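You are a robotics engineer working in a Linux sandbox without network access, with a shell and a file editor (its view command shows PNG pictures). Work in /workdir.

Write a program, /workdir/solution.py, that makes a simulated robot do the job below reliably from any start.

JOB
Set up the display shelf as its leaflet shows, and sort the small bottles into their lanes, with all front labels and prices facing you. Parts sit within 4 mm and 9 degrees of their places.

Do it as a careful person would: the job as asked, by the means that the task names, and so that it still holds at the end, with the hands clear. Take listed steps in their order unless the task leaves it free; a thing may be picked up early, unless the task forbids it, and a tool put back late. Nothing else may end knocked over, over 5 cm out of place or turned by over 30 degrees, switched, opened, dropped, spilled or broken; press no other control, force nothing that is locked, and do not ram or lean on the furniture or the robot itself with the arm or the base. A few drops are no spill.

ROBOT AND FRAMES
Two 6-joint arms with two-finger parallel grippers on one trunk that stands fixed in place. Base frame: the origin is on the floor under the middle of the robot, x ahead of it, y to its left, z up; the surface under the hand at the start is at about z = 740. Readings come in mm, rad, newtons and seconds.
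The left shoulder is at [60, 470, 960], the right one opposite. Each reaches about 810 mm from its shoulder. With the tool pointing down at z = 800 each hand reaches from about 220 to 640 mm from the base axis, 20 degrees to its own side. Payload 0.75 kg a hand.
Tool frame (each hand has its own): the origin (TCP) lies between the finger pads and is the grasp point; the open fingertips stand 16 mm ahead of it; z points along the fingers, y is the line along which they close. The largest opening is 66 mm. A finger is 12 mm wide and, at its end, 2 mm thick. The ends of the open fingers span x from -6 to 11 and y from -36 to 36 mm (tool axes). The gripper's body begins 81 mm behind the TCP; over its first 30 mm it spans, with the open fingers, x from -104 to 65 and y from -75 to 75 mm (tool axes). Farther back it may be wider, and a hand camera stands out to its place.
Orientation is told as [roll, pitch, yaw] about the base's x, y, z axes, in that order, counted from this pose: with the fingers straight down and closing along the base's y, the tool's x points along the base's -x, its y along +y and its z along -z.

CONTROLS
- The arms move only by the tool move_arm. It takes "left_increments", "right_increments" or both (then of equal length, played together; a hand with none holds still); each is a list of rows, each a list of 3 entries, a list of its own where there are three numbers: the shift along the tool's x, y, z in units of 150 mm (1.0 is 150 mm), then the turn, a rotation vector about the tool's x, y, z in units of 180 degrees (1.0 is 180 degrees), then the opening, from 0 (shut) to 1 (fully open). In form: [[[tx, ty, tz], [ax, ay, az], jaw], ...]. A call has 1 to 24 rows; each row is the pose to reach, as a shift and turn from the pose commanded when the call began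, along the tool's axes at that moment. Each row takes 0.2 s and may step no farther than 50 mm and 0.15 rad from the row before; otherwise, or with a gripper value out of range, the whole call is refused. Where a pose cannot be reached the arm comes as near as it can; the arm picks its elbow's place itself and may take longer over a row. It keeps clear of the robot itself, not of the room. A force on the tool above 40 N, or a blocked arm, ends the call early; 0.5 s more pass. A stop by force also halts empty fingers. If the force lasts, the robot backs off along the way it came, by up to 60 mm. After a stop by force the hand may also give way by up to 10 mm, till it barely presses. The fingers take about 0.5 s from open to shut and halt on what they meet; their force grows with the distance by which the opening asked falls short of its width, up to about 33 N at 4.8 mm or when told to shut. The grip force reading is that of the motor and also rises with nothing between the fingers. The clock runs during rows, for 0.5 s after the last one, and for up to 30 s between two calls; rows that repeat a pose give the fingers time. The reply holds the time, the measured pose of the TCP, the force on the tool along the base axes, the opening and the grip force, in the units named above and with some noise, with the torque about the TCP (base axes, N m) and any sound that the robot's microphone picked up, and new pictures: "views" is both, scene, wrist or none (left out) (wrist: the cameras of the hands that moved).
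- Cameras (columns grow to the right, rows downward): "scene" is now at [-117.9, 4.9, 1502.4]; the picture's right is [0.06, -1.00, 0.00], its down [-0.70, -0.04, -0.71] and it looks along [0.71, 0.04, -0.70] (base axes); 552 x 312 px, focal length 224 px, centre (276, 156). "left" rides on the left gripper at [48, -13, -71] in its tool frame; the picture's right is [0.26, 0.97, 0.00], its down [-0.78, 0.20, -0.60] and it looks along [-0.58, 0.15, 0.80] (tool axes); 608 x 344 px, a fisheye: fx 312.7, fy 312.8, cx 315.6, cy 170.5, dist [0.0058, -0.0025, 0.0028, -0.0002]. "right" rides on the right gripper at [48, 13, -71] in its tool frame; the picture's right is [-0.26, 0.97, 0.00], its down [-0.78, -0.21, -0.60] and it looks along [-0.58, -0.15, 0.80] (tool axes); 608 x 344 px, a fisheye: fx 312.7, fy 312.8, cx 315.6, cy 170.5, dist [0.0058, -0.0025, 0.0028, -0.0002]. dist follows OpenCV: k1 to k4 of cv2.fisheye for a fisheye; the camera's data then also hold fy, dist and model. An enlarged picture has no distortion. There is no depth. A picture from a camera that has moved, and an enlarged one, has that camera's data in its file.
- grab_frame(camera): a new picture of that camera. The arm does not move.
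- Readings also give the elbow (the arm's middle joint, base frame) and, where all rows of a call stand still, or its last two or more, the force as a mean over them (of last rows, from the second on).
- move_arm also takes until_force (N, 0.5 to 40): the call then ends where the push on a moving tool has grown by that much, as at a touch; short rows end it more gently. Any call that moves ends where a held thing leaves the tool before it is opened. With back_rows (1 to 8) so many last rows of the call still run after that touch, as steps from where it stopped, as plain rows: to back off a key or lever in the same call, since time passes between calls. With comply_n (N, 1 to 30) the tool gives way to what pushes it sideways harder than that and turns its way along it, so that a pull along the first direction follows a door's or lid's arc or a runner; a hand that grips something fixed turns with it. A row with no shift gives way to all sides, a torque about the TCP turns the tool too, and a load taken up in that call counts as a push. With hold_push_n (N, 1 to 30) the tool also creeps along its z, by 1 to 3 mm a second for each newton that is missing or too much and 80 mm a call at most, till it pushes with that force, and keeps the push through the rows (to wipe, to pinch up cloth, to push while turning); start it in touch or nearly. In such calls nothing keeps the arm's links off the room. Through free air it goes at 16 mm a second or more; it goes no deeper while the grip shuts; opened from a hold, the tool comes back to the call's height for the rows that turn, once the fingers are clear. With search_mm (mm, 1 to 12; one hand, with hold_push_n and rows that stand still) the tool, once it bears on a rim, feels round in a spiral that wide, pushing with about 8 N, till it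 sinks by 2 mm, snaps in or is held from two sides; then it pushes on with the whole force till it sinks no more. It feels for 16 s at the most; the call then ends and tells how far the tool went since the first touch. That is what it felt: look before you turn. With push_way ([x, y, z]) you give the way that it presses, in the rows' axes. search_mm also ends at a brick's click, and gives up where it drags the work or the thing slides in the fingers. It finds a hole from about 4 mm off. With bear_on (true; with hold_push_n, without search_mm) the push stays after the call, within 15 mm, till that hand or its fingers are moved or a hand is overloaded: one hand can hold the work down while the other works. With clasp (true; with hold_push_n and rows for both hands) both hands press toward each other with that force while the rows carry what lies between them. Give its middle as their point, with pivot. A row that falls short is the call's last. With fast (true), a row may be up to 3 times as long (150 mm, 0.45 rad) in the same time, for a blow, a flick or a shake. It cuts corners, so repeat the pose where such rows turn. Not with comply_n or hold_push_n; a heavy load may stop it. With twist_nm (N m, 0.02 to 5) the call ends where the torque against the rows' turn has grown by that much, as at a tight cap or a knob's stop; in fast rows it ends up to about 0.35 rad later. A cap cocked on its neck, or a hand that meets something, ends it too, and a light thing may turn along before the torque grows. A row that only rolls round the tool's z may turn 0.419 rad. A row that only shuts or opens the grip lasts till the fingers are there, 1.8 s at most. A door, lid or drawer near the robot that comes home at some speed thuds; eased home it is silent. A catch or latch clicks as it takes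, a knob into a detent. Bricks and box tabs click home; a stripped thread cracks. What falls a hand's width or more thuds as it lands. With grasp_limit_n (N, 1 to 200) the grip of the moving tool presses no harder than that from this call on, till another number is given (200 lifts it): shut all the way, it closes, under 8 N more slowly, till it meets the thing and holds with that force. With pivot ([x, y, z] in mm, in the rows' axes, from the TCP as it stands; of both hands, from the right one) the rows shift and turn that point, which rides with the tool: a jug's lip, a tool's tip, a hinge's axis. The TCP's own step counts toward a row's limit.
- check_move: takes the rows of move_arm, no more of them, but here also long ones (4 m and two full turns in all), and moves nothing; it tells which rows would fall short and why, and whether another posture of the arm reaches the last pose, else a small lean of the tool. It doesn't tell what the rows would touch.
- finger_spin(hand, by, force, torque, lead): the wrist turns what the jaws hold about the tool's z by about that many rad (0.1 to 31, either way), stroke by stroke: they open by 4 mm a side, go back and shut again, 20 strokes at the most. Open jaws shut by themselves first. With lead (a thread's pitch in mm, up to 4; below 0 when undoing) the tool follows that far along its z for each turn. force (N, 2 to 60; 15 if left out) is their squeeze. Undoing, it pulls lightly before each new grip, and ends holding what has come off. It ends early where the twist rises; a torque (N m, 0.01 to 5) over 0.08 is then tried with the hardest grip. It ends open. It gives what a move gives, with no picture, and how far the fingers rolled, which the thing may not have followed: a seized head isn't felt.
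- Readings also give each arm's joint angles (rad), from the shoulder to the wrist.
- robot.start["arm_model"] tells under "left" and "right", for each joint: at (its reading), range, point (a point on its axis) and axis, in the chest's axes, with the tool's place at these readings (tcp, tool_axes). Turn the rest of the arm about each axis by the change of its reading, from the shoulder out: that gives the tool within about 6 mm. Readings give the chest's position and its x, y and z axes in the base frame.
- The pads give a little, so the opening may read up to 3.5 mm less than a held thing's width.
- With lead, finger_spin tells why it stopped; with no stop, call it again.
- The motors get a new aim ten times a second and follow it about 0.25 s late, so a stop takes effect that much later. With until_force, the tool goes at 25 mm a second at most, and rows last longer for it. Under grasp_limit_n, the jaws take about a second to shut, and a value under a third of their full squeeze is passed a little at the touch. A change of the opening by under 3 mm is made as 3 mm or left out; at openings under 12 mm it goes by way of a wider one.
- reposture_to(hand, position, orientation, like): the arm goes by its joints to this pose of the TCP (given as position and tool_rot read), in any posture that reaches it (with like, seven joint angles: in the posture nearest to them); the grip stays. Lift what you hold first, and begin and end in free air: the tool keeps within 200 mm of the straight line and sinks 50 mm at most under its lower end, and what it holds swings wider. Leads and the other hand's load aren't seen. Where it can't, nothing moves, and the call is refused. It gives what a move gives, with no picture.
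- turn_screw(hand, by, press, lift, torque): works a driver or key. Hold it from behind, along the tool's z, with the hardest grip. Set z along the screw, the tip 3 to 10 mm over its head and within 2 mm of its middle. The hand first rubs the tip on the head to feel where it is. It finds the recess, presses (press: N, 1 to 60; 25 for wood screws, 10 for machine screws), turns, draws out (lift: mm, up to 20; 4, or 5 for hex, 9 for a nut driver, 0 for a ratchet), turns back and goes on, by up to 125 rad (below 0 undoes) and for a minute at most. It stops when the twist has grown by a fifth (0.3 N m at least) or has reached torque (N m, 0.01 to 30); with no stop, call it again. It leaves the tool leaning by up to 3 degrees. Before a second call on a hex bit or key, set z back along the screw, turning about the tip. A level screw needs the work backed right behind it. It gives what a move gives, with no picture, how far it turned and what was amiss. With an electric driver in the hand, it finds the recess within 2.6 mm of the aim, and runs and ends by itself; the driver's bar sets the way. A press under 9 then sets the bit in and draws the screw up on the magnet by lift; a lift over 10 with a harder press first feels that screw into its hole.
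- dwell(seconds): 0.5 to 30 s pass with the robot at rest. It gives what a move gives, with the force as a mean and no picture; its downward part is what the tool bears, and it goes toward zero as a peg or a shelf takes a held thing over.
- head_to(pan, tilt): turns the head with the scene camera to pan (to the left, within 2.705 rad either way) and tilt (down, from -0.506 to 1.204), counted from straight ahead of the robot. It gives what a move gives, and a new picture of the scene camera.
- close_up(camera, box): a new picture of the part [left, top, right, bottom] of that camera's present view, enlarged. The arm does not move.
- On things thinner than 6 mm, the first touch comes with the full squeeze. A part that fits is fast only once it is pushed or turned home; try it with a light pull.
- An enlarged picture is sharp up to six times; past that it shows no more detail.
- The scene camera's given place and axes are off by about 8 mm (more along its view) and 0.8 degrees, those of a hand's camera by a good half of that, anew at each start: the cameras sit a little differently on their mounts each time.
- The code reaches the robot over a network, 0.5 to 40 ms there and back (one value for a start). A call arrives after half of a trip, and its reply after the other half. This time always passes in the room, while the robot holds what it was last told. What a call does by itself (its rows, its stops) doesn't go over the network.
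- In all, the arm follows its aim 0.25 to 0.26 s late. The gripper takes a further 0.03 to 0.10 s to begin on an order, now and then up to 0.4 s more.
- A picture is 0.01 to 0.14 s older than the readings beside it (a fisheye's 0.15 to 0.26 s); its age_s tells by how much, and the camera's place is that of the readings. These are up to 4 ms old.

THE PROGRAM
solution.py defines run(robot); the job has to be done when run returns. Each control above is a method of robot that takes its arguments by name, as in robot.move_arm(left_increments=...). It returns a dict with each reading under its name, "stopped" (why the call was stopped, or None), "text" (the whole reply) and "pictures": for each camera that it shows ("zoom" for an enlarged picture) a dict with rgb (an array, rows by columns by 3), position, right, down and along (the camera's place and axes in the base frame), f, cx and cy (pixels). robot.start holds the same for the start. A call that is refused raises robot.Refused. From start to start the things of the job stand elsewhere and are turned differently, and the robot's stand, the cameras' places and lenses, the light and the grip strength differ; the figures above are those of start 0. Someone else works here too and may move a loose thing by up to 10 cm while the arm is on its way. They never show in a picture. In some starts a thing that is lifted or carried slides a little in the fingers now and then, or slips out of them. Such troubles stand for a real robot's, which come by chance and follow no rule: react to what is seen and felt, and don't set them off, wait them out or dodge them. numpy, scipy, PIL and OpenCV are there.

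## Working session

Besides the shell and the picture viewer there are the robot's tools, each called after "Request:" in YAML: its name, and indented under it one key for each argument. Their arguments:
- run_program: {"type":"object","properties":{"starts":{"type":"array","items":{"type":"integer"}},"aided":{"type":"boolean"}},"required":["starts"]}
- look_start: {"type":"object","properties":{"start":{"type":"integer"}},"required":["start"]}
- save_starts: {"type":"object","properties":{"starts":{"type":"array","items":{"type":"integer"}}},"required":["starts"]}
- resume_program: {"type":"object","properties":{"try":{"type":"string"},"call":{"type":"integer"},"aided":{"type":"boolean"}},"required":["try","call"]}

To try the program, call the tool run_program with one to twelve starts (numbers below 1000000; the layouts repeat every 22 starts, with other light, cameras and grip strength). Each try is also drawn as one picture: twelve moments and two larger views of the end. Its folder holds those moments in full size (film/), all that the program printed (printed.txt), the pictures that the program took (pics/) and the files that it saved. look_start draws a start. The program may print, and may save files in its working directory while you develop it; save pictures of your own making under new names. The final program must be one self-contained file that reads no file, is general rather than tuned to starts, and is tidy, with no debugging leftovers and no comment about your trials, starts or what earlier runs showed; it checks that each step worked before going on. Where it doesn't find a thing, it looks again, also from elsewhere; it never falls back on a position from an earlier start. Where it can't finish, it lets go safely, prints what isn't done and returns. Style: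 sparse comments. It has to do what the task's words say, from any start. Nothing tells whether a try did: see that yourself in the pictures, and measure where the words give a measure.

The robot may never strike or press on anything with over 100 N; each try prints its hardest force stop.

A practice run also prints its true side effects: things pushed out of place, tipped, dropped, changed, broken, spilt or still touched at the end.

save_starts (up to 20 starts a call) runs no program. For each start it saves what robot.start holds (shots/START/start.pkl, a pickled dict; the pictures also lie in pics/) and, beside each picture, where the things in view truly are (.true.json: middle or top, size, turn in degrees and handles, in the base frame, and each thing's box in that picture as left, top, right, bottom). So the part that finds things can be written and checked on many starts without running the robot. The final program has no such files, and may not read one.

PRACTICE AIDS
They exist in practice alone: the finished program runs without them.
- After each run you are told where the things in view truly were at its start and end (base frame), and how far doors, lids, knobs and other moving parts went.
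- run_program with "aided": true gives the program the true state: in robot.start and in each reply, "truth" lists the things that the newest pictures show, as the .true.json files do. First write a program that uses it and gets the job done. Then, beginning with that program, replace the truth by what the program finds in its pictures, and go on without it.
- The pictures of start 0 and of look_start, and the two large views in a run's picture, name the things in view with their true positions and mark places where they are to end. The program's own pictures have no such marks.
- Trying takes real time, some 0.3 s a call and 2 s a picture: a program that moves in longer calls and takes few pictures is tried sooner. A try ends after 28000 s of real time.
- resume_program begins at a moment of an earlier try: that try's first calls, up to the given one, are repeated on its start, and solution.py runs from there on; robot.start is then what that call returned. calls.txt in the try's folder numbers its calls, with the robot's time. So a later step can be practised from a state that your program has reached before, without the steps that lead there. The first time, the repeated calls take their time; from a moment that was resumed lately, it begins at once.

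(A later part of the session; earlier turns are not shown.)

```bash
cd /workdir; cat src/g_job.py | head -330
```

```text
# ---------------------------------------------------------------- handling

SLIDE, CREEP = spread(1, 0.1, 7, 0.1, 3, 0.2), spread(0.3, 0.1, 0.7, 0.12, 0.5, 0.15)
LENGTHWISE = [(pose(y=y), 0.001 * abs(y)) for y in range(-25, 26, 5)]


def grip_axes(part):
    """A frame between the pads, in a held part's axes: y is across the pads and z is the way that it would slide."""
    down = -part.parent.T[2, :3]
    return inv(part.local) @ pose(*PADS) @ about("y", np.arctan2(down[0], down[2]))


def barely_held(part):
    return apply(inv(part.local), PADS)[2] > (part.shape.high[2] - 1 if part.kind.flat else part.kind.cap[2] + 9)


def wander(part):
    """How a part may be off when it is left alone: a plate within its slot's plane, a bottle on its floor."""
    if part.fallen:
        return spread(4, 3, 3, 1.5, 6, 3) if part.kind.flat else spread(3, 3, 3, 1.5, 1.5, 3)
    if part.kind.flat:
        return spread(2, 6, 4, 2, 12, 0.8) if part.astray else spread(0.3, 2, 2, 1.5, 0.7, 0.2)
    return spread(2, 2, 0.3, 0.5, 0.5, 3)


def holding_at(part, seat, offset):
    """The hand's pose that has a held part at an offset from its seat.

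    A plate's free end keeps off the slot's end. A bottle is aimed short, as the arm gives outward on setting it down.
    """
    hold = inv(part.local)
    if part.kind.flat:
        return seat.at(offset) @ pose(y=np.clip(hold[1, 3] / 130, -0.8, 0.8)) @ hold
    return pose(*0.7 * unit((part.parent.base.T - seat.T)[:2, 3])) @ seat.at(offset) @ hold


def sits(part, seat, distance, degrees):
    middle = pose(z=part.shape.high[2] / 2)
    off, angle = apart(part.T @ middle, seat.T @ middle)
    return off < distance and angle < degrees * DEG


def pinched(kind, local):
    """A part's pose in the hand, once the fingers have centred it and squared it to their pads."""
    if kind.flat:
        across = local[:3, 2 if by_edges(kind, inv(local)) else 0]
        pivot = PADS - across * np.dot(PADS - apply(local, kind.shape.corners.mean(0)), across)
        turn = np.cross(across, (0, np.sign(across[1]), 0))
    else:
        pivot, turn = apply(local, kind.cap), np.cross(local[:3, 2], local[:3, 2] * (1, 0, 1))
    return pose(*pivot * (1, 0, 1), turn=turn) @ pose(*-pivot) @ local


def hover(part, hand):
    """The hand's pose lifted till its fingertips are clear of a part, or drawn back from a plate that leans."""
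    way = -hand[:3, 2] if part.kind.flat and (part.fallen or part.held) else np.eye(3)[2]
    tips = (apply(hand, finger_shape(0).edges[:, 0]) @ way).min()
    return pose(*way * np.clip((apply(part.T, part.shape.skin) @ way).max() + 14 - tips, 25, 70)) @ hand


class Handler:
    """Moves the hands, and picks up and puts down parts."""

    def __init__(self, site):
        self.site, self.arms, self.resting = site, site.arms, set()

    def clear_view(self):
        for arm in self.arms:
            here = arm.hand.T[:2, 3]
            arm.go(pose(*here - 80 * unit(here - arm.shoulder[:2, 3]), 1080) @ DOWN, free=False)
            arm.go(arm.rest, free=False)
            arm.anchor()
            self.resting.add(arm)

    def travel(self, arm, goal, margins=(18, 10, 4)):
        """Moves a hand to a pose. The other arm gets out of the way, unless it holds something."""
        other, = (other for other in self.arms if other is not arm)
        if goal is not arm.rest:
            if not other.held:
                self.rest(other)
            self.resting.discard(arm)
        in_the_way = [(other.hand.shape, other.hand.T), *other.bodies()] if other.held else []
        relief = Relief(self.site.things(arm.held), in_the_way)
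        points = laden(arm.held.kind, inv(arm.held.local)) if arm.held else arm.hand.shape.skin
        for margin in margins:
            path = find_path(arm, arm.hand.T, goal, points, relief, margin)
            if path:
                for waypoint in legs(arm, path + [goal]):
                    arm.go(waypoint, 1.0 if margin > 15 else 0.5)
                return
        raise Trouble(f"the {arm.side} hand has no free way")

    def rest(self, *arms):
        for arm in arms:
            if arm not in self.resting:
                self.travel(arm, arm.rest)
                arm.anchor()
                self.resting.add(arm)

    def calibrate(self, arm):
        """Looks at the fingers and the shelf from several postures, which shows the arm's and its camera's errors."""
        site, side = self.site, np.sign(arm.shoulder[1, 3])
        views = [(-70, 110, 190, 0, -5), (-10, 170, 160, -70, 0), (-60, 40, 150, 25, 0), (-70, 120, 110, -40, 25),
                 (-40, 130, 130, -20, -15), (-90, 150, 170, -30, 10), (-50, 90, 210, 10, 0)]
        seen = 0
        for x, y, z, spin, tilt in views:
            goal = site.fixtures["shelf"].T @ pose(x, side * y, z) @ about("z", side * spin * DEG)
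            goal = goal @ about("y", -tilt * DEG) @ DOWN
            for _ in range(8):
                if arm.solve(goal[None])[1][0] < 0.12:
                    away = unit(goal[:3, 3] - arm.shoulder[:3, 3])
                    goal[:3, :3] = pose(turn=np.cross(away, (0, 0, 0.12)))[:3, :3] @ goal[:3, :3]
                    goal[:2, 3] -= 12 * away[:2]
            margin = 25 if seen else 45
            goals = raised(goal, range(0, 100, 10))
            free = Relief(site.things()).admits(arm, goals, arm.hand.shape.skin, margin)
            if not free.any():
                continue
            self.travel(arm, goals[free.argmax()], (margin, margin - 8))
            shot = site.hand_shot(arm)
            fingers = fit(shot, [arm.hand], lambda: [(arm.hand.shape, arm.hand.T)], 0.5) or 0
            seen += (site.fit(shot, site.landmarks(), 0.6) or 0) >= 0.6 and fingers >= 0.5
            if seen == 4:
                return
        if seen < 2:
            raise Trouble(f"the {arm.side} hand's camera does not find the shelf")

    def settle(self, arm, goal, points, tolerance, tries=5):
        """Corrects the hand till these points of it are where the goal has them; height counts less."""
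        for _ in range(tries):
            off = norm((apply(goal, points) - apply(arm.hand.T, points)) * (1, 1, 0.45), axis=-1).max()
            if off < tolerance and apart(goal, arm.hand.T)[1] < 1.5 * DEG:
                break
            arm.go(goal, 0.35)

    def misses(self, arm, part, *leeway):
        """Looks at a part with the head's and the hand's camera; tells whether it is missing where it should show."""
        shots = [self.site.scene_shot(part), self.site.hand_look(arm)]
        return self.site.spot(shots[::-1] if part.fallen else shots, part, *leeway) is False

    def advance(self, hop):
        if hop.end is not None:
            move = self.hand_over if hop.part.held else self.slide if hop.part.kind.flat else self.drag
            move(hop.arm, hop.part, hop.grasp, hop.end)
        elif hop.arm.held is None:
            self.pick(hop.arm, hop.part, hop.grasp, hop.hold)
        elif hangs_over(hop.part, hop.seat) or self.carry(hop.arm, hop.seat):
            self.put(hop.arm, hop.seat)

    def reach(self, arm, part, grasp, opening):
        """Puts the open fingers round a part, unless a closer look calls for a new plan."""
        planned, arm.opening = part.T @ grasp, opening
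        arm.picks.append(planned)
        self.travel(arm, hover(part, planned))
        part.loosen(wander(part) if part.fallen else spread(0.5, 0.5, 0.1, 0.1, 0.1, 0.3))
        if self.misses(arm, part, wander(part) if part.astray else spread(3, 3, 0.1, 0.1, 0.1, 4)):
            self.site.forget(part)
            raise Trouble(f"the {part.name} is not where it was")
        distance, angle = apart(part.T @ grasp, planned)
        if distance > (4 if part.fallen else 8) or angle > 10 * DEG:
            return False
        self.settle(arm, hover(part, part.T @ grasp), (0, 0, 10), 3.0)
        self.settle(arm, part.T @ grasp, (0, 0, 10), 1.5, 2 if part.fallen else 5)
        return True

    def drag(self, arm, part, grasp, end):
        """Pulls a lying bottle along by its body."""
        if self.reach(arm, part, grasp, FULL_OPENING):
            try:
                arm.grip(30, 15)
                arm.go(end @ grasp, 0.2, free=False)
            finally:
                part.reset(arm.hand.T @ inv(grasp), wander(part))
                arm.grip(FULL_OPENING)
            arm.go(hover(part, arm.hand.T), 0.2, free=False)

    def slide(self, arm, part, grasp, end):
        """Pulls a lying plate along under the fingertips."""
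        if self.reach(arm, part, grasp, 16):
            pressing, shift = pose(z=-7) @ part.T @ grasp, ((end - part.T) @ upper_face(part))[:3, 3]
            arm.go(pressing, 0.15, free=False)
            arm.go(pose(*shift) @ pressing, 0.15, free=False)
            part.reset(end, wander(part))
            arm.go(pose(z=30) @ arm.hand.T, 0.2, free=False)

    def hand_over(self, taker, part, grasp, offer):
        giver, = (arm for arm in self.arms if arm is not taker)
        self.travel(giver, offer @ inv(part.local))
        self.look_at_held(giver)
        if self.grab(taker, part, grasp):
            giver.held = None
            self.back_off(giver, part)
            self.rest(giver)
            self.look_at_held(taker)

    def feel_for_edges(self, arm, part, grasp):
        """Grips a lying plate with the fingertips on its support, or higher if they meet that instead."""
        for depth in (1, -1.5):
            arm.go(part.T @ grasp @ pose(z=depth), 0.15, free=False)
            if arm.squeeze(width_in(part.kind, grasp)):
                return True
            arm.grip(approach_opening(part.kind, grasp))
        return False

    def grab(self, arm, part, grasp):
        """Closes the fingers on a part, unless a closer look calls for a new plan."""
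        kind = part.kind
        if not self.reach(arm, part, grasp, approach_opening(kind, grasp)):
            return False
        try:
            if not (self.feel_for_edges(arm, part, grasp) if by_edges(kind, grasp) else arm.squeeze(kind.thickness)):
                raise Trouble(f"the fingers missed the {part.name}")
        except Trouble:
            self.back_off(arm, part)
            self.site.forget(part)
            raise
        arm.held, part.origin, part.astray = part, self.site.seat_under(part), False
        part.reset(pinched(kind, inv(arm.hand.T) @ part.T), np.zeros(6), arm.hand)
        part.loosen(spread(1, 0.6, 1, 0.7, 1.5, 0.4 if kind.flat else 1.5), inv(part.local))
        return True

    def pick(self, arm, part, grasp, hold):
        off_its_slot = part.astray and part.kind.flat
        if not self.grab(arm, part, grasp):
            return
        if hold is not None:
            self.swing_up(arm, hold)
        arm.go(pose(z=30) @ arm.hand.T, 0.25, free=False)
        self.look_at_held(arm)
        if barely_held(part) and not off_its_slot:
            self.put(arm, part.origin)

    def swing_up(self, arm, hold):
        """Raises a fallen bottle in a grip so light that it turns upright between the pads."""
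        part = arm.held
        poses, grasps = swing(part.T, inv(part.local), hold)
        part.origin = Seat(None, pose(z=self.site.floor_at(part.T) - part.T[2, 3]) @ upright(part.T),
                           TABLE_APPROACH, BOTTLE_PLAY)
        forces = [3, 5, 8]
        arm.squeeze(part.kind.thickness, forces.pop())
        for T, grasp in zip(poses[1:], grasps[1:]):
            arm.go(T @ grasp, 0.3, free=False)
            self.find_swung(arm)
            while forces and lean_of(part.T) > lean_of(T) + 14 * DEG:
                arm.squeeze(part.kind.thickness, forces.pop())
                self.find_swung(arm)
        arm.squeeze(part.kind.thickness)

    def find_swung(self, arm):
        """Finds how far a held part has turned between the pads, or a plate has slid along them."""
        site, part = self.site, arm.held
        shots, axes = [site.scene_shot(part, border=40), site.hand_look(arm)], grip_axes(part)
        part.loosen(SLIDE if part.kind.flat else spread(1, 0.1, 2, 1, 7, 2), axes)
        turns = [(axes @ about("y", angle) @ inv(axes), 0.15 * abs(angle)) for angle in np.arange(-45, 46, 15) * DEG]
        site.best_move(shots, part, turns + (LENGTHWISE if part.kind.flat else []))

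    def look_at_held(self, arm):
        part = arm.held
        part.loosen(CREEP * (1 if part.kind.flat else 2), grip_axes(part))
        if arm.width < arm.opening + 0.8 or self.misses(arm, part, SLIDE, grip_axes(part), 0.3):
            raise Trouble(f"the {part.name} is not seen in the fingers")

    def carry(self, arm, seat):
        """Brings a held part over a seat; tells whether it stayed as it was in the fingers."""
        part, held = arm.held, arm.held.local
        for margin in (18, 12, 8):
            path = carry_path(arm, part.kind, arm.hand.T, inv(held), seat, Relief(self.site.things(part)), margin)
            for waypoint in legs(arm, path or []):
                arm.go(waypoint, 0.7 if margin > 10 else 0.4)
                self.look_at_held(arm)
                if apart(held, part.local)[0] > 6 or apart(held, part.local)[1] > 8 * DEG:
                    return False
            if path:
                return True
        raise Trouble(f"there is no free way for the {part.name}")

    def put(self, arm, seat):
        """Lines a held part up and lowers it. A plate that does not go in is tried a little to each side."""
        part = arm.held
        allowed = np.array((3.5, 7, 3.5) if part.kind.flat else (1.8, 1.8, 4.5) if seat.holder else (9, 9, 4.5))
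        way_in = seat.approach[1:][-2 if hangs_over(part, seat) else 0:]
        nudges = [(0, 0), (0, 1.5), (0, -1.5), (-2, 0), (2, 0), (0, 3), (0, -3)] if part.kind.flat else 5 * [(0, 0)]
        for attempt, nudge in enumerate(nudges):
            shift = np.abs(seat.local[:3, :2]) @ nudge
            for offset in seat.approach[-2:] if attempt else way_in:
                self.line_up(arm, seat, shift + offset, 2.0)
                self.look_at_held(arm)
                self.line_up(arm, seat, shift + offset, 1.0 if offset is seat.approach[-1] else 2.0)
            slack = min(attempt, 4) * np.array((0.4, 0.4, 0.7 if part.kind.flat else 0.4))
            if (self.lower(arm, seat, shift) < allowed + slack).all():
                return self.release(arm, seat)
            arm.go(pose(z=seat.approach[-2][2] - foot_error(part, seat)[:, 2].min()) @ arm.hand.T, 0.25, free=False)
            part.loosen(spread(0.7, 0.1, 2, 0.3, 2.5, 0.2), grip_axes(part))
            self.look_at_held(arm)
        raise Trouble(f"the {part.name} does not go into its place")

    def line_up(self, arm, seat, offset, tolerance):
        part = arm.held
        self.settle(arm, holding_at(part, seat, offset), apply(part.local, foot_of(part)), tolerance, 7)

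    def lower(self, arm, seat, shift):
        """Lowers a held part in stages till it holds the hand back; gives how far it then is off its seat."""
        part, left, aim = arm.held, seat.approach[-1][2], 0
        for _ in range(7):
            aim = max(left - 12, aim - 4 if aim < 0 else -4)
            goal = holding_at(part, seat, shift + (0, 0, aim))
            arm.go(goal, 0.15, free=False)
            lag = (arm.hand.T - goal)[2, 3]
            if aim > 10:
                self.look_at_held(arm)
            left = foot_error(part, seat)[:, 2].mean()
            if lag > 10.5 or (lag > 3 and left < (2 if part.kind.flat else 4.5)):
                break
        self.look_at_held(arm)
        error = foot_error(part, seat)
        return np.r_[np.abs(error[:, :2]).max(0), max(left, *error[:, 2])]

    def release(self, arm, seat):
        part, arm.held = arm.held, None
        base = np.eye(4) if seat.holder is None else seat.holder.T
        part.reset(inv(base) @ part.T, spread(1.5, 1.5, 1.5, 2, 2, 2), seat.holder)
        part.pin(seat.holder, seat.local, seat.play)
        if seat.holder is self.site.fixtures["shelf"]:
            self.site.shelved.add(part.kind)
        arm.go(arm.hand.T, free=False)
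        self.back_off(arm, part)
        if self.misses(arm, part, wander(part)):
            self.site.forget(part)
```

```bash
cd /workdir; cat src/g_job.py | tail -n +331
```

```text
            raise Trouble(f"the {part.name} did not stay where it was put")

    def back_off(self, arm, part):
        above = part.shape.skin[part.shape.skin[:, 2] > apply(inv(part.T) @ arm.hand.T, PADS)[2]]
        width = 2 * np.abs(apply(inv(arm.hand.T) @ part.T, above)[:, 1]).max(initial=arm.width / 2)
        arm.grip(np.clip(width + (8 if part.kind.flat else 14), approach_opening(part.kind), FULL_OPENING))
        arm.go(hover(part, arm.hand.T), 0.35)

    def let_go(self, arm):
        part, arm.held = arm.held, None
        part.reset(part.T, UPRIGHT)
        self.back_off(arm, part)


def legs(arm, path):
    return [waypoint for last, waypoint in zip([arm.hand.T] + path, path) if not np.allclose(last, waypoint, atol=1e-3)]


# ---------------------------------------------------------------- the job

def both_ways(kind, seats):
    return [seat.turned(angle) for seat in seats for angle in (0, np.pi)[:1 + kind.reversible]]


@dataclass(eq=False)
class Step:
    kind: Kind
    seat: Seat
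    place: str
    part: Part = None

    @property
    def stage(self):
        return "bottles" if not self.kind.flat else "tickets" if self.kind in TICKETS else self.kind.name

    def met_by(self, part, distance, degrees):
        seats = both_ways(self.kind, [self.seat])
        return not part.astray and any(sits(part, seat, distance, degrees) for seat in seats)

    def blocked_by(self, part):
        """Whether a bottle stands in the lane in front of this step's place, or one of another kind on it."""
        if self.kind.flat or part.kind.flat or part.held:
            return False
        (x, y), (depth, lane) = (inv(self.seat.holder.T) @ part.T)[:2, 3], self.seat.local[:2, 3]
        return 0 < x < depth + (-30 if part.kind is self.kind else 30) and abs(y - lane) < LANE / 2


class Job:
    def __init__(self, robot):
        self.site = Site(robot)
        self.arms, self.handler, self.steps = self.site.arms, Handler(self.site), []

    def run(self):
        self.handler.clear_view()
        complete = self.site.search(self.site.overview())
        if "shelf" not in self.site.fixtures or self.site.order is None:
            complete = self.look_around()
        if "shelf" not in self.site.fixtures or self.site.order is None:
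            raise Trouble("the shelf or its leaflet is not to be found")
        for arm in self.arms:
            self.handler.calibrate(arm)
        if not complete:
            self.look_around()
        self.steps = self.leaflet_steps()
        for _ in range(2 * len(self.steps)):
            if self.pending():
                step = self.pending()[0]
                self.do(step)
                if all(other.stage != step.stage for other in self.pending()):
                    self.review()

    def pending(self):
        return [step for step in self.steps if not step.part]

    def leaflet_steps(self):
        """Within each of the leaflet's steps the place farthest from the stock comes first."""
        site, shelf = self.site, self.site.fixtures["shelf"]
        dividers = [Step(DIVIDER, site.slots(DIVIDER)[lane], f"right of lane {lane + 1}") for lane in range(3)]
        guard = [Step(GUARD, site.slots(GUARD)[0], "in its slot")]
        tickets, bottles = [], []
        for lane, k in enumerate(site.order):
            tickets.append(Step(TICKETS[k], site.slots(TICKETS[k])[lane], f"at lane {lane + 1}"))
            for x, row in zip(BOTTLE_XS, ("back", "middle", "front")):
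                seat = Seat(shelf, pose(x, LANES[lane], DECK) @ pose(*BOTTLES[k].origin), LANE_APPROACH, BOTTLE_PLAY)
                bottles.append(Step(BOTTLES[k], seat, f"in the {row} of lane {lane + 1}"))
        for group, name in ((dividers, "divider stand"), (tickets, "ticket stand")):
            group.sort(key=lambda step: -apart(step.seat.T, site.fixtures.get(name, shelf).T)[0])
        return dividers + guard + tickets + bottles

    def relays(self, part):
        """Free seats where a part can be set down for a new grip: slots for plates, bare table for bottles."""
        site = self.site
        if part.kind.flat:
            aim = self.pending()[0].seat
            seats = site.slots(part.kind) + site.slots(GUARD)[:part.kind is DIVIDER]
            seats = [seat for seat in seats if site.is_free(seat.T, part) and apart(seat.T, aim.T)[0] > 15]
            return both_ways(part.kind, seats)
        places = np.array([pose(*place) for place in site.bare]).reshape(-1, 4, 4)
        places = places[Relief(site.things(part)).clears(places, np.array([(0, 0, 61)]), 60)]
        chosen = {norm(places[:, :2, 3] - (290, y), axis=1).argmin() for y in (-160, 0, 160) if len(places)}
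        places = [places[k] @ turn for k in chosen for turn in turns_on(0, range(0, 360, 30))]
        places += [part.origin.T] if part.held else []
        return [Seat(None, place, TABLE_APPROACH, BOTTLE_PLAY) for place in places]

    def plan(self, part, goals=None, without=None):
        """The next hop toward the goals or, without goals, onto any relay seat."""
        relays, relief, eye = self.relays(part), Relief(self.site.things(part, without)), self.site.camera.T[:3, 3]
        if part.fallen and not part.kind.flat:
            return cheapest([plan_raising(self.arms, part, relief, eye), plan_dragging(self.arms, part, relief)])
        if goals is None:
            goals, relays = relays, []
        if not goals:
            return None
        seats = [(seat, 0) for seat in goals] + [(seat, 4) for seat in relays]
        if part.held and by_edges(part.kind, inv(part.local)):
            return plan_handover(self.arms, self.carrier(), part, inv(part.local), seats, relief, eye)
        hop = plan_hop(self.arms, part, goals, relays, relief, eye) if part.held or abs(part.T[2, 0]) < 0.94 else None
        if not hop and part.fallen and abs(part.T[2, 0]) > 0.6:
            return (plan_lifting(self.arms, part, seats, relief, eye)
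                    or plan_sliding(self.arms, part, self.site.floor_at(part.T), relief))
        return hop

    def choose(self, step, parts):
        """The next hop. Bottles in front of the place are taken out first, and so are neighbours that hem a part in."""
        arm, goals = self.carrier(), both_ways(step.kind, [step.seat])
        ahead = list(filter(step.blocked_by, self.site.parts))
        if arm:
            if ahead or arm.held.kind is not step.kind or not self.site.is_free(step.seat.T, arm.held):
                goals = [seat for seat in self.relays(arm.held) if apart(seat.T, arm.held.origin.T)[0] > 60]
            return self.plan(arm.held, goals)
        if ahead:
            parts, goals = [max(ahead, key=lambda part: apart(part.T, step.seat.T)[0])], None
        parts = [part for part in parts if step.met_by(part, 30, 360)] or parts
        for astray in (True, False):
            hop = cheapest(self.plan(part, goals) for part in parts if part.astray == astray)
            if hop:
                return hop
        pairs = [(part, other) for part in parts for other in self.loose() if 0 < apart(part.T, other.T)[0] < 180]
        freeing = [other for part, other in pairs if self.plan(part, goals, other)]
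        return cheapest(map(self.plan, freeing or [other for part, other in pairs if not part.kind.flat]))

    def loose(self):
        return [part for part in self.site.parts if all(part is not step.part for step in self.steps)]

    def carrier(self):
        return next((arm for arm in self.arms if arm.held), None)

    def do(self, step):
        """Works on a step through its troubles, unless an earlier step turns out to be undone.

        After every second trouble the part is gripped anew.
        """
        for arm in self.arms:
            arm.picks.clear()
        for attempt in range(8):
            try:
                if attempt:
                    self.recover()
                if step is not self.pending()[0]:
                    return
                if attempt % 2 == 0:
                    self.set_aside()
                return self.bring(step)
            except Trouble as trouble:
                print(f"Trouble: {trouble}.")
        raise Trouble(f"the {step.kind.name} does not get {step.place}")

    def bring(self, step):
        """Plans and makes one move after another till a part sits in the step's place."""
        for moves in range(16):
            allowed = 3.5 if step.kind.flat else min(1.9 + 0.07 * moves, 2.8)
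            parts = [] if self.carrier() else [part for part in self.loose() if part.kind is step.kind]
            step.part = next((part for part in parts if step.met_by(part, allowed, 6)), None)
            if step.part:
                return
            hop = self.choose(step, parts)
            if not hop:
                break
            for other in self.steps:
                if other.part is hop.part:
                    other.part = None
            self.handler.advance(hop)
        raise Trouble(f"no {step.kind.name} can be brought {step.place}")

    def set_aside(self):
        """Puts what a hand holds on a relay seat."""
        for _ in range(4):
            hop = self.carrier() and self.plan(self.carrier().held)
            if hop:
                self.handler.advance(hop)

    def recover(self):
        """Feels whether a held part is still there; with empty hands, checks everything."""
        arm = self.carrier()
        if arm:
            part = arm.held
            if arm.squeeze(width_in(part.kind, inv(part.local))):
                return self.handler.find_swung(arm)
            part.astray = True
            try:
                self.handler.let_go(arm)
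                self.handler.rest(arm)
            finally:
                self.site.forget(part)
        self.review()
        for kind in self.site.lost:
            raise Trouble(f"the {kind.name} has fallen and is not to be found")

    def review(self):
        """Checks every part with the arms out of the way, and searches for those that are gone."""
        site = self.site
        self.handler.rest(*self.arms)
        waiting = list(site.parts)
        while waiting:
            group = [part for part in waiting if apart(part.T, waiting[0].T)[0] < 220]
            shot = site.scene_shot(*group)
            for part in group:
                waiting.remove(part)
                if part.astray or site.spot([shot], part, wander(part)) is False:
                    site.forget(part)
        for step in self.steps:
            if step.part not in site.parts or not step.met_by(step.part, 5 if step.kind.flat else 3, 7.5):
                step.part = None
        if any(map(site.lacks, STOCK)):
            self.look_around()

    def look_around(self):
        """Searches with the head's camera, and then with the hands' cameras from above."""
        site = self.site
        self.handler.rest(*self.arms)
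        if site.search(site.overview(), bool(self.steps)):
            return True
        spots = [(np.clip(x - 70, 260, 460), np.copysign(np.clip(abs(y), 160, 420), y), 0, -9)
                 for x, y in site.lost.values()]
        for side in (1, -1):
            spots += [(480, side * 420, 0, 6), (440, side * 200, side * -40, 6), (280, side * 300, 0, 6)]
        for x, y, spin, tilt in spots:
            arm = self.arms[int(y < 0)]
            self.handler.travel(arm, pose(x, y, 1040) @ about("z", spin * DEG) @ about("y", tilt * DEG) @ DOWN)
            if site.search(site.hand_look(arm), bool(self.steps)):
                return True
        return False

    def leave(self):
        """Sets down what a hand still holds, as low as it can, and clears the hands."""
        for arm in self.arms:
            if arm.held:
                part = arm.held
                lower = raised(arm.hand.T, range(0, -300, -3))
                points = np.vstack([arm.hand.shape.skin, apply(part.local, part.shape.skin)])
                free = Relief(self.site.things(part)).admits(arm, lower, points, 0)
                arm.go(lower[max(free.argmin() - 1, 0)], 0.3, free=False)
                self.handler.let_go(arm)
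        self.handler.rest(*self.arms)


def run(robot):
    job = Job(robot)
    for stage in (job.run, job.set_aside, job.leave):
        try:
            stage()
        except (Trouble, robot.Refused, np.linalg.LinAlgError) as trouble:
            print(f"Stopped: {trouble}.")
    undone = [f"the {step.kind.name} {step.place}" for step in job.pending()] if job.steps else ["the whole job"]
    print(f"Not done: {', '.join(undone)}." if undone else "The display is set up.")
```

```bash
cd /workdir; cat src/c_vision.py src/c_wide.py
```

```text
# ---------------------------------------------------------------- fitting models to pictures

def log_colour(rgb):
    return np.log(rgb + np.float32(14))


class Shot:
    """An enlarged picture, and the frame of the camera that took it."""

    def __init__(self, picture, camera):
        self.rgb = np.asarray(picture["rgb"], np.float32)
        self.f, self.centre = picture["f"], np.array([picture["cx"], picture["cy"]]) - 0.5
        self.size = np.array(self.rgb.shape[1::-1])
        self.camera, self.smooth = camera, cv2.GaussianBlur(self.rgb, (0, 0), 0.7)

    def pixels(self, points):
        return points[..., :2] / np.maximum(points[..., 2:], 1.0) * self.f + self.centre

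    def inside(self, pixels, margin=3):
        return ((pixels > margin) & (pixels < self.size - 1 - margin)).all(-1)

    def middle(self):
        """The point of the table that lies amid the picture."""
        eye = self.camera.T
        ray = eye[:3, :3] @ np.r_[(self.size / 2 - self.centre) / self.f, 1]
        return eye[:3, 3] + ray * (TABLE_Z - eye[2, 3]) / min(ray[2], -0.3)

    def colours(self, pixels, image=None):
        image, flat = self.rgb if image is None else image, np.float32(pixels).reshape(1, -1, 2)
        found = [cv2.remap(image, flat[:, first:first + 30000], None, cv2.INTER_LINEAR, borderMode=cv2.BORDER_REPLICATE)
                 for first in range(0, flat.shape[1], 30000)]
        return np.hstack(found).reshape(*pixels.shape[:-1], 3)

    def cast(self, pixels, bodies):
        """What the models show at these pixels: depth, colour (nan if unknown) and the body's index."""
        eye = self.camera.T
        rays = np.c_[(pixels - self.centre) / self.f, np.ones(len(pixels))]
        depth = (TABLE_Z - 3 - eye[2, 3]) / np.minimum(rays @ eye[2, :3], -0.01)
        on_table = (np.abs(apply(eye, rays * depth[:, None])[:, :2] - (470, 60)) < (310, 540)).all(1)
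        colour = np.where(on_table[:, None], np.array(WOOD, float), np.nan)
        owner = np.full(len(pixels), -1)
        u, v = pixels.T
        for index, (shape, T) in enumerate(bodies):
            seen = inv(eye) @ T
            boxes = apply(seen, shape.boxes)
            flat = self.pixels(boxes)
            low, high = flat.min(1), flat.max(1)
            near = boxes[..., 2].min(1) < 1
            low[near], high[near] = -1e5, 1e5
            shown = np.flatnonzero((boxes[..., 2].max(1) > 1) & (high > 0).all(1) & (low < self.size).all(1))
            origin = inv(seen)[:3, 3]
            for k in shown:
                at = np.flatnonzero((u > low[k, 0]) & (u < high[k, 0]) & (v > low[k, 1]) & (v < high[k, 1]))
                if not len(at):
                    continue
                normals, offsets, paint = shape.solids[k]
                slope = rays[at] @ (seen[:3, :3] @ normals.T) + 1e-12
                reach = (offsets - normals @ origin) / slope
                entries = np.where(slope < 0, reach, -1e9)
                entry = entries.max(1)
                hit = (entry < np.where(slope > 0, reach, 1e9).min(1)) & (entry > 12) & (entry < depth[at])
                at = at[hit]
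                depth[at], owner[at] = entry[hit], index
                colour[at] = np.nan if paint is None else paint
                if shape.patches:
                    colour[at] = shape.printed(origin + rays[at] @ seen[:3, :3] * depth[at, None], paint)
                rise = (normals @ T[2, :3])[entries[hit].argmax(1)]
                colour[at] *= (0.64 + np.maximum(0.36 * rise, 0.2 * rise))[:, None]
        return depth, colour, owner

    def surface(self, bodies):
        """Points of the first body, in its own axes, that show clear of its outline, and their log colours."""
        shape, T = bodies[0]
        seen = inv(self.camera.T) @ T
        box = self.pixels(apply(seen, shape.corners)).clip(0, self.size - 1)
        step, scale = np.ptp(box, axis=0).max() / 120 + 0.01, self.f / norm(seen[:3, 3])
        grid = np.stack(np.meshgrid(*(np.arange(a, b + step, step) for a, b in zip(box.min(0), box.max(0)))), -1)
        depth, _, owner = (a.reshape(*grid.shape[:2], -1) for a in self.cast(grid.reshape(-1, 2), bodies))
        shown = distance_transform_edt(np.pad(owner[..., 0] == 0, 1))[1:-1, 1:-1] * step > 2 * scale
        points = apply(inv(seen), np.dstack([(grid - self.centre) / self.f * depth, depth]))
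        colours = self.colours(grid, cv2.GaussianBlur(self.rgb, (0, 0), max(0.6 * scale, 0.5)))
        return points[shown], log_colour(colours[shown])


class Outline:
    """Points on the visible edges of some bodies, with the change of colour expected across each."""

    def __init__(self, shot, targets, bodies, gap=5.0, most=900):
        self.shot, self.bodies, parts = shot, bodies, []
        self.shades = np.unique(np.float32([-1, 1]) * min(shape.shading for shape, _ in targets))[:, None, None]
        for index, (shape, T) in enumerate(targets):
            seen = inv(shot.camera.T) @ T
            ends, faces = apply(seen, shape.edges[:, :2]), shape.edges[:, 2:] @ seen[:3, :3].T
            facing = (faces * ends.mean(1, keepdims=True)).sum(2) < 0
            ends = ends[((facing[:, 0] != facing[:, 1]) | (shape.creases & facing[:, 0])) & (ends[..., 2].max(1) > 15)]
            length = np.minimum(norm(np.diff(shot.pixels(ends), axis=1)[:, 0], axis=1), 900)
            count = np.where(length > 2 * gap, 2 * (length / 2 / gap) ** 0.7, length / gap)
            count = np.diff(np.floor(np.r_[0, np.cumsum(count)])).astype(int)
            edge = np.repeat(np.arange(len(ends)), count)
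            share = (np.arange(len(edge)) - (np.cumsum(count) - count)[edge] + 0.7) / (count[edge] + 0.4)
            along = ends[edge, 1] - ends[edge, 0]
            parts.append(np.c_[ends[edge, 0] + along * share[:, None], unit(along), np.full(len(edge), index)])
        rows = np.vstack(parts)
        rows = rows[(rows[:, 2] > 15) & shot.inside(shot.pixels(rows[:, :3]))]
        rows = rows[np.random.default_rng(0).permutation(len(rows))[:3 * most]]
        self.points, self.target = rows[:, :3], rows[:, 6].astype(int)
        self.pixels = shot.pixels(self.points)
        self.normals = unit(shot.pixels(self.points + rows[:, 3:6]) - self.pixels) @ [[0, 1], [-1, 0]]
        self.change, nearest = self.expected(0.8, slice(None))
        depth = self.points[:, 2]
        keep = np.flatnonzero((norm(self.change, axis=1) > 0.22) & (nearest > depth - 5 - 6 * depth / shot.f))[:most]
        for field in ("points", "target", "pixels", "normals", "change"):
            setattr(self, field, getattr(self, field)[keep])

    def expected(self, width, some):
        pixels, sides = np.tile(self.pixels[some], (2, 1)), np.vstack([self.normals[some], -self.normals[some]])
        depth, colour, _ = self.shot.cast(pixels + sides * width, self.bodies)
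        unknown = np.isnan(colour[:, 0])
        if unknown.any():
            colour[unknown] = self.shot.colours((pixels + sides * (width + 8))[unknown], self.shot.smooth)
        tone = log_colour(colour).reshape(2, -1, 3)
        return (tone[0] - tone[1]) * ~unknown.reshape(2, -1, 1).all(0), depth.reshape(2, -1).min(0)

    def motion(self, twists):
        """The points' shifts in the camera's axes for each direction of the state."""
        own = twists[self.target]
        return own[:, :3] + np.cross(own[:, 3:], self.points[:, :, None], axis=1)

    def across(self, motion):
        """The same, as pixels across the edges."""
        rays = self.points[:, :2] / self.points[:, 2:]
        flat = (motion[:, :2] - rays[:, :, None] * motion[:, 2:]) * (self.shot.f / self.points[:, 2, None, None])
        return (flat * self.normals[:, :, None]).sum(1)

    def search(self, motion):
        """Coarse-to-fine random search of the prior; gives some good, distinct states."""
        rng, some = np.random.default_rng(1), slice(0, 260)
        across = self.across(motion)
        power = across.T @ across / len(across)
        width = np.clip(np.sqrt(np.trace(power)) / 2.5, 1.5, 20)
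        states = rng.normal(size=(2500 if width > 3 else 600, len(power))) * 1.2
        states[0] = 0
        tone = log_colour(self.shot.rgb)
        points, motion = self.points[some].astype(np.float32), motion[some].astype(np.float32)
        while True:
            image = cv2.GaussianBlur(tone, (0, 0), width * 0.5)
            change = self.expected(width, some)[0] if width > 1.5 else self.change[some]
            gauge = (change / (norm(change, axis=1, keepdims=True) ** 2 + 0.1)).astype(np.float32)
            side = self.normals[some] * width
            scatter = np.linalg.cholesky(inv(2 * np.eye(len(power)) + power / (0.6 * width) ** 2))
            for scale in (1.0, 0.6, 0.6):
                shifts = (states.astype(np.float32) @ motion.reshape(-1, len(power)).T).reshape(len(states), -1, 3)
                pixels = self.shot.pixels(points + shifts)
                step = self.shot.colours(pixels + side, image) - self.shot.colours(pixels - side, image)
                match = np.tanh(2 * np.einsum("knc,nc->kn", step, gauge)).sum(1)
                score = match / max((norm(change, axis=1) > 0.2).sum(), 30) - 0.003 * (states ** 2).sum(1)
                best = distinct(states[np.argsort(-score)[:200]], power, 0.5 * width, 24)
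                parents = best[(len(best) * rng.random(500) ** 2).astype(int)]
                states = np.vstack([best, parents + scale * rng.normal(size=parents.shape) @ scatter.T])
            if width <= 1.5:
                return distinct(best, power, 1.5, 4)
            width = max(width / 2, 1.5)

    def measure(self, pixels, reach):
        """The offset across each edge, from these pixels to the picture's edge, and how clear that is."""
        steps = np.arange(-reach - 2, reach + 2.01, 0.5)
        strip = self.shot.colours(pixels[:, None] + self.normals[:, None] * steps[:, None], self.shot.smooth)
        changes = self.change + self.shades
        lines = (strip * (unit(changes) / (strip.mean(1) + 14))[:, :, None]).sum(3)
        slope = (lines[..., 4:] - lines[..., :-4]).max(0)
        left, mid, right = slope[:, :-2], slope[:, 1:-1], slope[:, 2:]
        clarity = np.clip((mid - 0.025) / (0.22 * norm(changes, axis=2).min(0).clip(0.22, 1.5)[:, None]), 0, None)
        merit = np.where((mid >= left) & (mid > right), clarity / (1 + clarity), 0)
        merit *= np.exp(-0.5 * (steps[3:-3] / reach) ** 2)
        at = np.arange(len(pixels)), merit.argmax(1)
        fine = 0.25 * (right[at] - left[at]) / np.maximum(2 * mid[at] - left[at] - right[at], 1e-6)
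        weight = np.minimum(clarity[at], 1) * (merit[at] > 0.15) * self.shot.inside(pixels)
        return steps[3:-3][at[1]] + np.clip(fine, -0.25, 0.25), weight

    def refine(self, motion, state, prior, slack, reaches):
        """Robust least squares from a state; gives it, its information and each point's agreement."""
        across = self.across(motion)
        noise = np.hypot(0.35, slack[self.target] * self.shot.f / self.points[:, 2])
        worth = np.minimum(40 / np.bincount(self.target)[self.target], 0.35) / noise ** 2
        for reach in reaches:
            offset, weight = self.measure(self.shot.pixels(self.points + motion @ state), reach)
            aim = offset + across @ state
            for tolerance in (reach, reach / 2, reach / 4):
                agree = weight / (1 + ((aim - across @ state) / np.maximum(tolerance, 2 * noise)) ** 2) ** 2
                weighted = across.T * agree * worth
                information = np.eye(len(state)) + weighted @ across
                state = np.linalg.solve(information, weighted @ aim + prior)
        return state, information, weight * np.exp(-0.5 * ((aim - across @ state) / (0.6 + 1.5 * noise)) ** 2)


def distinct(states, power, gap, most):
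    spots = states @ np.linalg.cholesky(power + 1e-9 * np.eye(len(power)))
    free, chosen = np.ones(len(states), bool), []
    while free.any() and len(chosen) < most:
        chosen.append(free.argmax())
        free &= norm(spots - spots[chosen[-1]], axis=1) > gap
    return states[chosen]


def fit(shot, things, bodies, least):
    """Fits things to a picture and, if that share of their edges agrees, takes it into the estimate.

    bodies() lists all that may show. Gives the share that agrees, less a toll for a surprising fit,
    or None if too little is in view.
    """
    belief, camera = shot.camera.belief, shot.camera
    scale = np.array([1, 1, 1, 200, 200, 200])[:, None]
    rows = np.array([adjoint(inv(camera.T)) @ (thing.jacobian() - camera.jacobian()) for thing in things])
    basis = belief.basis(np.vstack(rows * scale))
    twists, slack = rows @ basis, np.array([thing.shape.slack for thing in things])
    before = [frame.local for frame in belief.frames]
    total, share = np.zeros(basis.shape[1]), None
    for lap in range(3):
        outline = Outline(shot, [(thing.shape, thing.T) for thing in things], bodies())
        if len(outline.points) < 14 or not len(total):
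            share = None
            break
        motion = outline.motion(twists)
        starts = [0 * total] + ([] if lap else list(outline.search(motion)))
        tries = [outline.refine(motion, start, -total, slack, (3, 2) if lap else (4, 2.5)) for start in starts]
        step, information, agree = max(tries, key=lambda t: t[2].mean() - 0.003 * ((t[0] + total) ** 2).sum())
        belief.shift(basis @ step)
        total, share = total + step, agree.mean()
        if lap and np.abs(outline.across(motion) @ step).mean() < 0.5:
            break
    if share is not None and share >= least:
        belief.cov -= basis @ (np.eye(len(total)) - inv(information)) @ basis.T
    else:
        for frame, local in zip(belief.frames, before):
            frame.local = local
    return share and share - np.clip(0.003 * (total @ total - len(total)), 0, 0.15)


def unshaded(values, points, level=0.0):
    """Values at points of a surface, less their mean and their smooth trend; level keeps some of the mean."""
    trends = np.c_[np.ones(len(points)), (points - points.mean(0)) / 20]
    return values - values @ trends @ inv(trends.T @ trends + len(points) * np.diag([level, 0.1, 0.1, 0.1])) @ trends.T


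def colour_misfit(shape, points, tone):
    low = points[:, 2] < 118
    if low.sum() < 30:
        return 0.3
    misses = tone[low] - log_colour(shape.printed(points[low], shape.lofts[0][1]))
    misses += (unshaded(misses.mean(1), points[low], 0.03) - misses.mean(1))[:, None]
    return np.log1p((misses ** 2).mean(1) / 0.1).mean()


def label_odds(shape, points, tone, turns):
    """How likely each further turn of a round bottle is, by the lettering round it."""
    band = (points[:, 2] > shape.patches[0][2] + 2.5) & (points[:, 2] < shape.patches[0][3] - 3)
    points, cells = points[band], len(np.unique(points[band] // 5, axis=0))
    if cells < 15:
        return np.ones(len(turns))
    seen = unshaded(tone[band].mean(1), points)
    wanted = [log_colour(shape.printed(apply(about("z", -turn), points), BLACK)).mean(1) for turn in turns]
    wanted = unshaded(np.array(wanted), points)
    gain = np.clip(wanted @ seen / ((wanted ** 2).sum(1) + 1e-9), 0.6, 1.4)
    misfits = ((seen - gain[:, None] * wanted) ** 2).mean(1) + 0.002
    return (misfits.min() / misfits) ** (cells / 6)


# ---------------------------------------------------------------- finding things anywhere on the table

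def likeness(rgb, colour, leeway=1.0):
    wanted = log_colour(np.asarray(colour, np.float32))
    miss = log_colour(rgb) - wanted
    tint = miss.std(-1) / (0.045 + 0.3 * wanted.std(-1))
    return np.exp(-0.5 * (tint ** 2 + (miss.mean(-1) / 0.4) ** 2) / leeway ** 2)


def balanced(rgb):
    """The picture as it would be with the table in its usual colour."""
    sample, gain = rgb[::4, ::4].reshape(-1, 3), np.ones(3)
    for leeway in (0.6, 0.5, 0.4, 0.4, 0.4):
        gain = WOOD / np.average(sample + 1, axis=0, weights=likeness(sample * gain, WOOD, leeway) + 1e-9)
    return (rgb * gain.clip(0.55, 1.8)).astype(np.float32)


def detect(shot, shape, rests, most, screens=()):
    """Places on the table where the picture has the edges of a shape in one of its resting poses, best first.

    Places that lie behind one of the screening bodies are left out.
    """
    eye, stress = shot.camera.T, np.float32(np.eye(3) - 0.2)
    middle = shot.middle().clip((350, -250, 0), (520, 370, 0))
    grid = np.mgrid[160:860:5, -650:800:5, 0:1].reshape(3, -1).T
    grid = grid[shot.inside(shot.pixels(apply(inv(eye), grid + (0, 0, TABLE_Z))))]
    if screens and len(grid):
        sights = apply(inv(eye), grid + (0, 0, TABLE_Z + 60))
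        grid = grid[shot.cast(shot.pixels(sights), screens)[0] > sights[:, 2]]
    width = 3 * shot.f / norm(eye[:3, 3] - middle - (0, 0, TABLE_Z))
    tone, found = cv2.GaussianBlur(log_colour(shot.rgb) @ stress, (0, 0), width / 2), []
    for rest in rests:
        body = [(shape, pose(*middle) @ rest)]
        outline = Outline(shot, body, body, gap=2.0, most=200)
        if len(outline.points) < 14 or not len(grid):
            continue
        change, places = np.float32(outline.expected(width, slice(None))[0] @ stress), grid
        change /= norm(change, axis=1, keepdims=True) + 0.1
        for count, kept in ((14, 6000), (45, 500), (200, 100)):
            pixels = shot.pixels(outline.points[:count, None] + (places - middle) @ eye[:3, :3]).astype(np.float32)
            side = np.float32(outline.normals[:count, None] * width)
            step = shot.colours(pixels + side, tone) - shot.colours(pixels - side, tone)
            strength = np.sqrt(step ** 2 @ np.ones(3, np.float32) + 0.02)
            scores = ((step @ change[:count, :, None])[..., 0] / strength).mean(0)
            order = np.argsort(-scores)[:kept]
            places = places[order]
        found += [(score, pose(*place) @ rest) for score, place in zip(scores[order], places)]
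    chosen = []
    for score, T in sorted(found, key=lambda entry: -entry[0]):
        if len(chosen) < most and all(norm(T[:2, 3] - other[:2, 3]) > 25 for _, other in chosen):
            chosen.append((score, T))
    return chosen


def evidence(shot, bodies, colour):
    """Gives a function for points of the room: how much more they look like a colour than like the known bodies."""
    pixels = 2 * np.indices(shot.size // 2).transpose(1, 2, 0)
    depth, known, _ = shot.cast(pixels.reshape(-1, 2), bodies)
    seen = shot.colours(pixels, balanced(shot.smooth)).reshape(-1, 3)
    alike = np.max([likeness(seen, light * np.array(colour)) for light in (0.55, 1)], 0)
    chart = np.c_[alike - np.nan_to_num(likeness(seen, known), nan=0.8), depth].reshape(pixels.shape)

    def odds(points):
        points = apply(inv(shot.camera.T), points)
        pixels = shot.pixels(points)
        cells = (pixels / 2 + 0.5).astype(int).clip(0, shot.size // 2 - 1)
        found = chart[cells[..., 0], cells[..., 1]]
        return found[..., 0] * (points[..., 2] < found[..., 1] + 6) * shot.inside(pixels)
    return odds


def stray_poses(shots, odds, shape, spots):
    """Poses near some spots in which a plate fills out the evidence of all pictures, best first.

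    Of the four that look alike, the one with its top up and its left end on the left is given.
    """
    rng, half = np.random.default_rng(3), (shape.high - shape.low) / 2
    grid = np.mgrid[0:1, -1:1:9j, -1:1:5j].reshape(3, -1).T
    rim = grid[np.abs(grid).max(1) == 1]
    face = np.vstack([grid * (half - 2), rim * (half + 3)])
    chances = np.prod([view(spots).clip(0.01) ** 2 for view in odds], 0)
    middles = rng.choice(spots, 20000, p=chances / chances.sum())
    turns = Rotation.from_quat(rng.normal(size=(len(middles), 4))).as_matrix()
    for reach in 8 * 0.85 ** np.arange(16):
        turns[..., 1:] *= np.sign(turns[:, None, (1, 2), (1, 2)])
        turns[..., 0] = np.cross(turns[..., 1], turns[..., 2])
        points = face @ turns.transpose(0, 2, 1) + middles[:, None]
        scores = -0.05 * (TABLE_Z - points[:, :len(grid), 2].min(1)).clip(0)
        for shot, view in zip(shots, odds):
            facing = np.abs((turns[..., 0] * unit(middles - shot.camera.T[:3, 3])).sum(1))
            within, around = np.split(view(points), [len(grid)], axis=1)
            scores += np.sqrt(facing + 0.1) * (within.mean(1) - 0.6 * around.clip(-0.1).mean(1))
        ranked = np.c_[middles, turns.reshape(-1, 9), scores][np.argsort(-scores)[:600]]
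        best = distinct(ranked, np.diag(np.r_[1, 1, 1, np.tile(half, 3), 0] ** 2), 2 * reach + 8, 20)
        parents = np.vstack([best, best[(len(best) * rng.random(2000) ** 2).astype(int)]])
        steps = reach * rng.normal(size=(len(parents), 6)) * (np.arange(len(parents)) >= len(best))[:, None]
        middles = parents[:, :3] + steps[:, :3]
        turns = parents[:, 3:12].reshape(-1, 3, 3) @ Rotation.from_rotvec(steps[:, 3:] / half[[1, 2, 1]]).as_matrix()
    return [pose(*row[:3], turn=turn_of(row[3:12].reshape(3, 3))) @ pose(z=-half[2]) for row in best[:4]]
```

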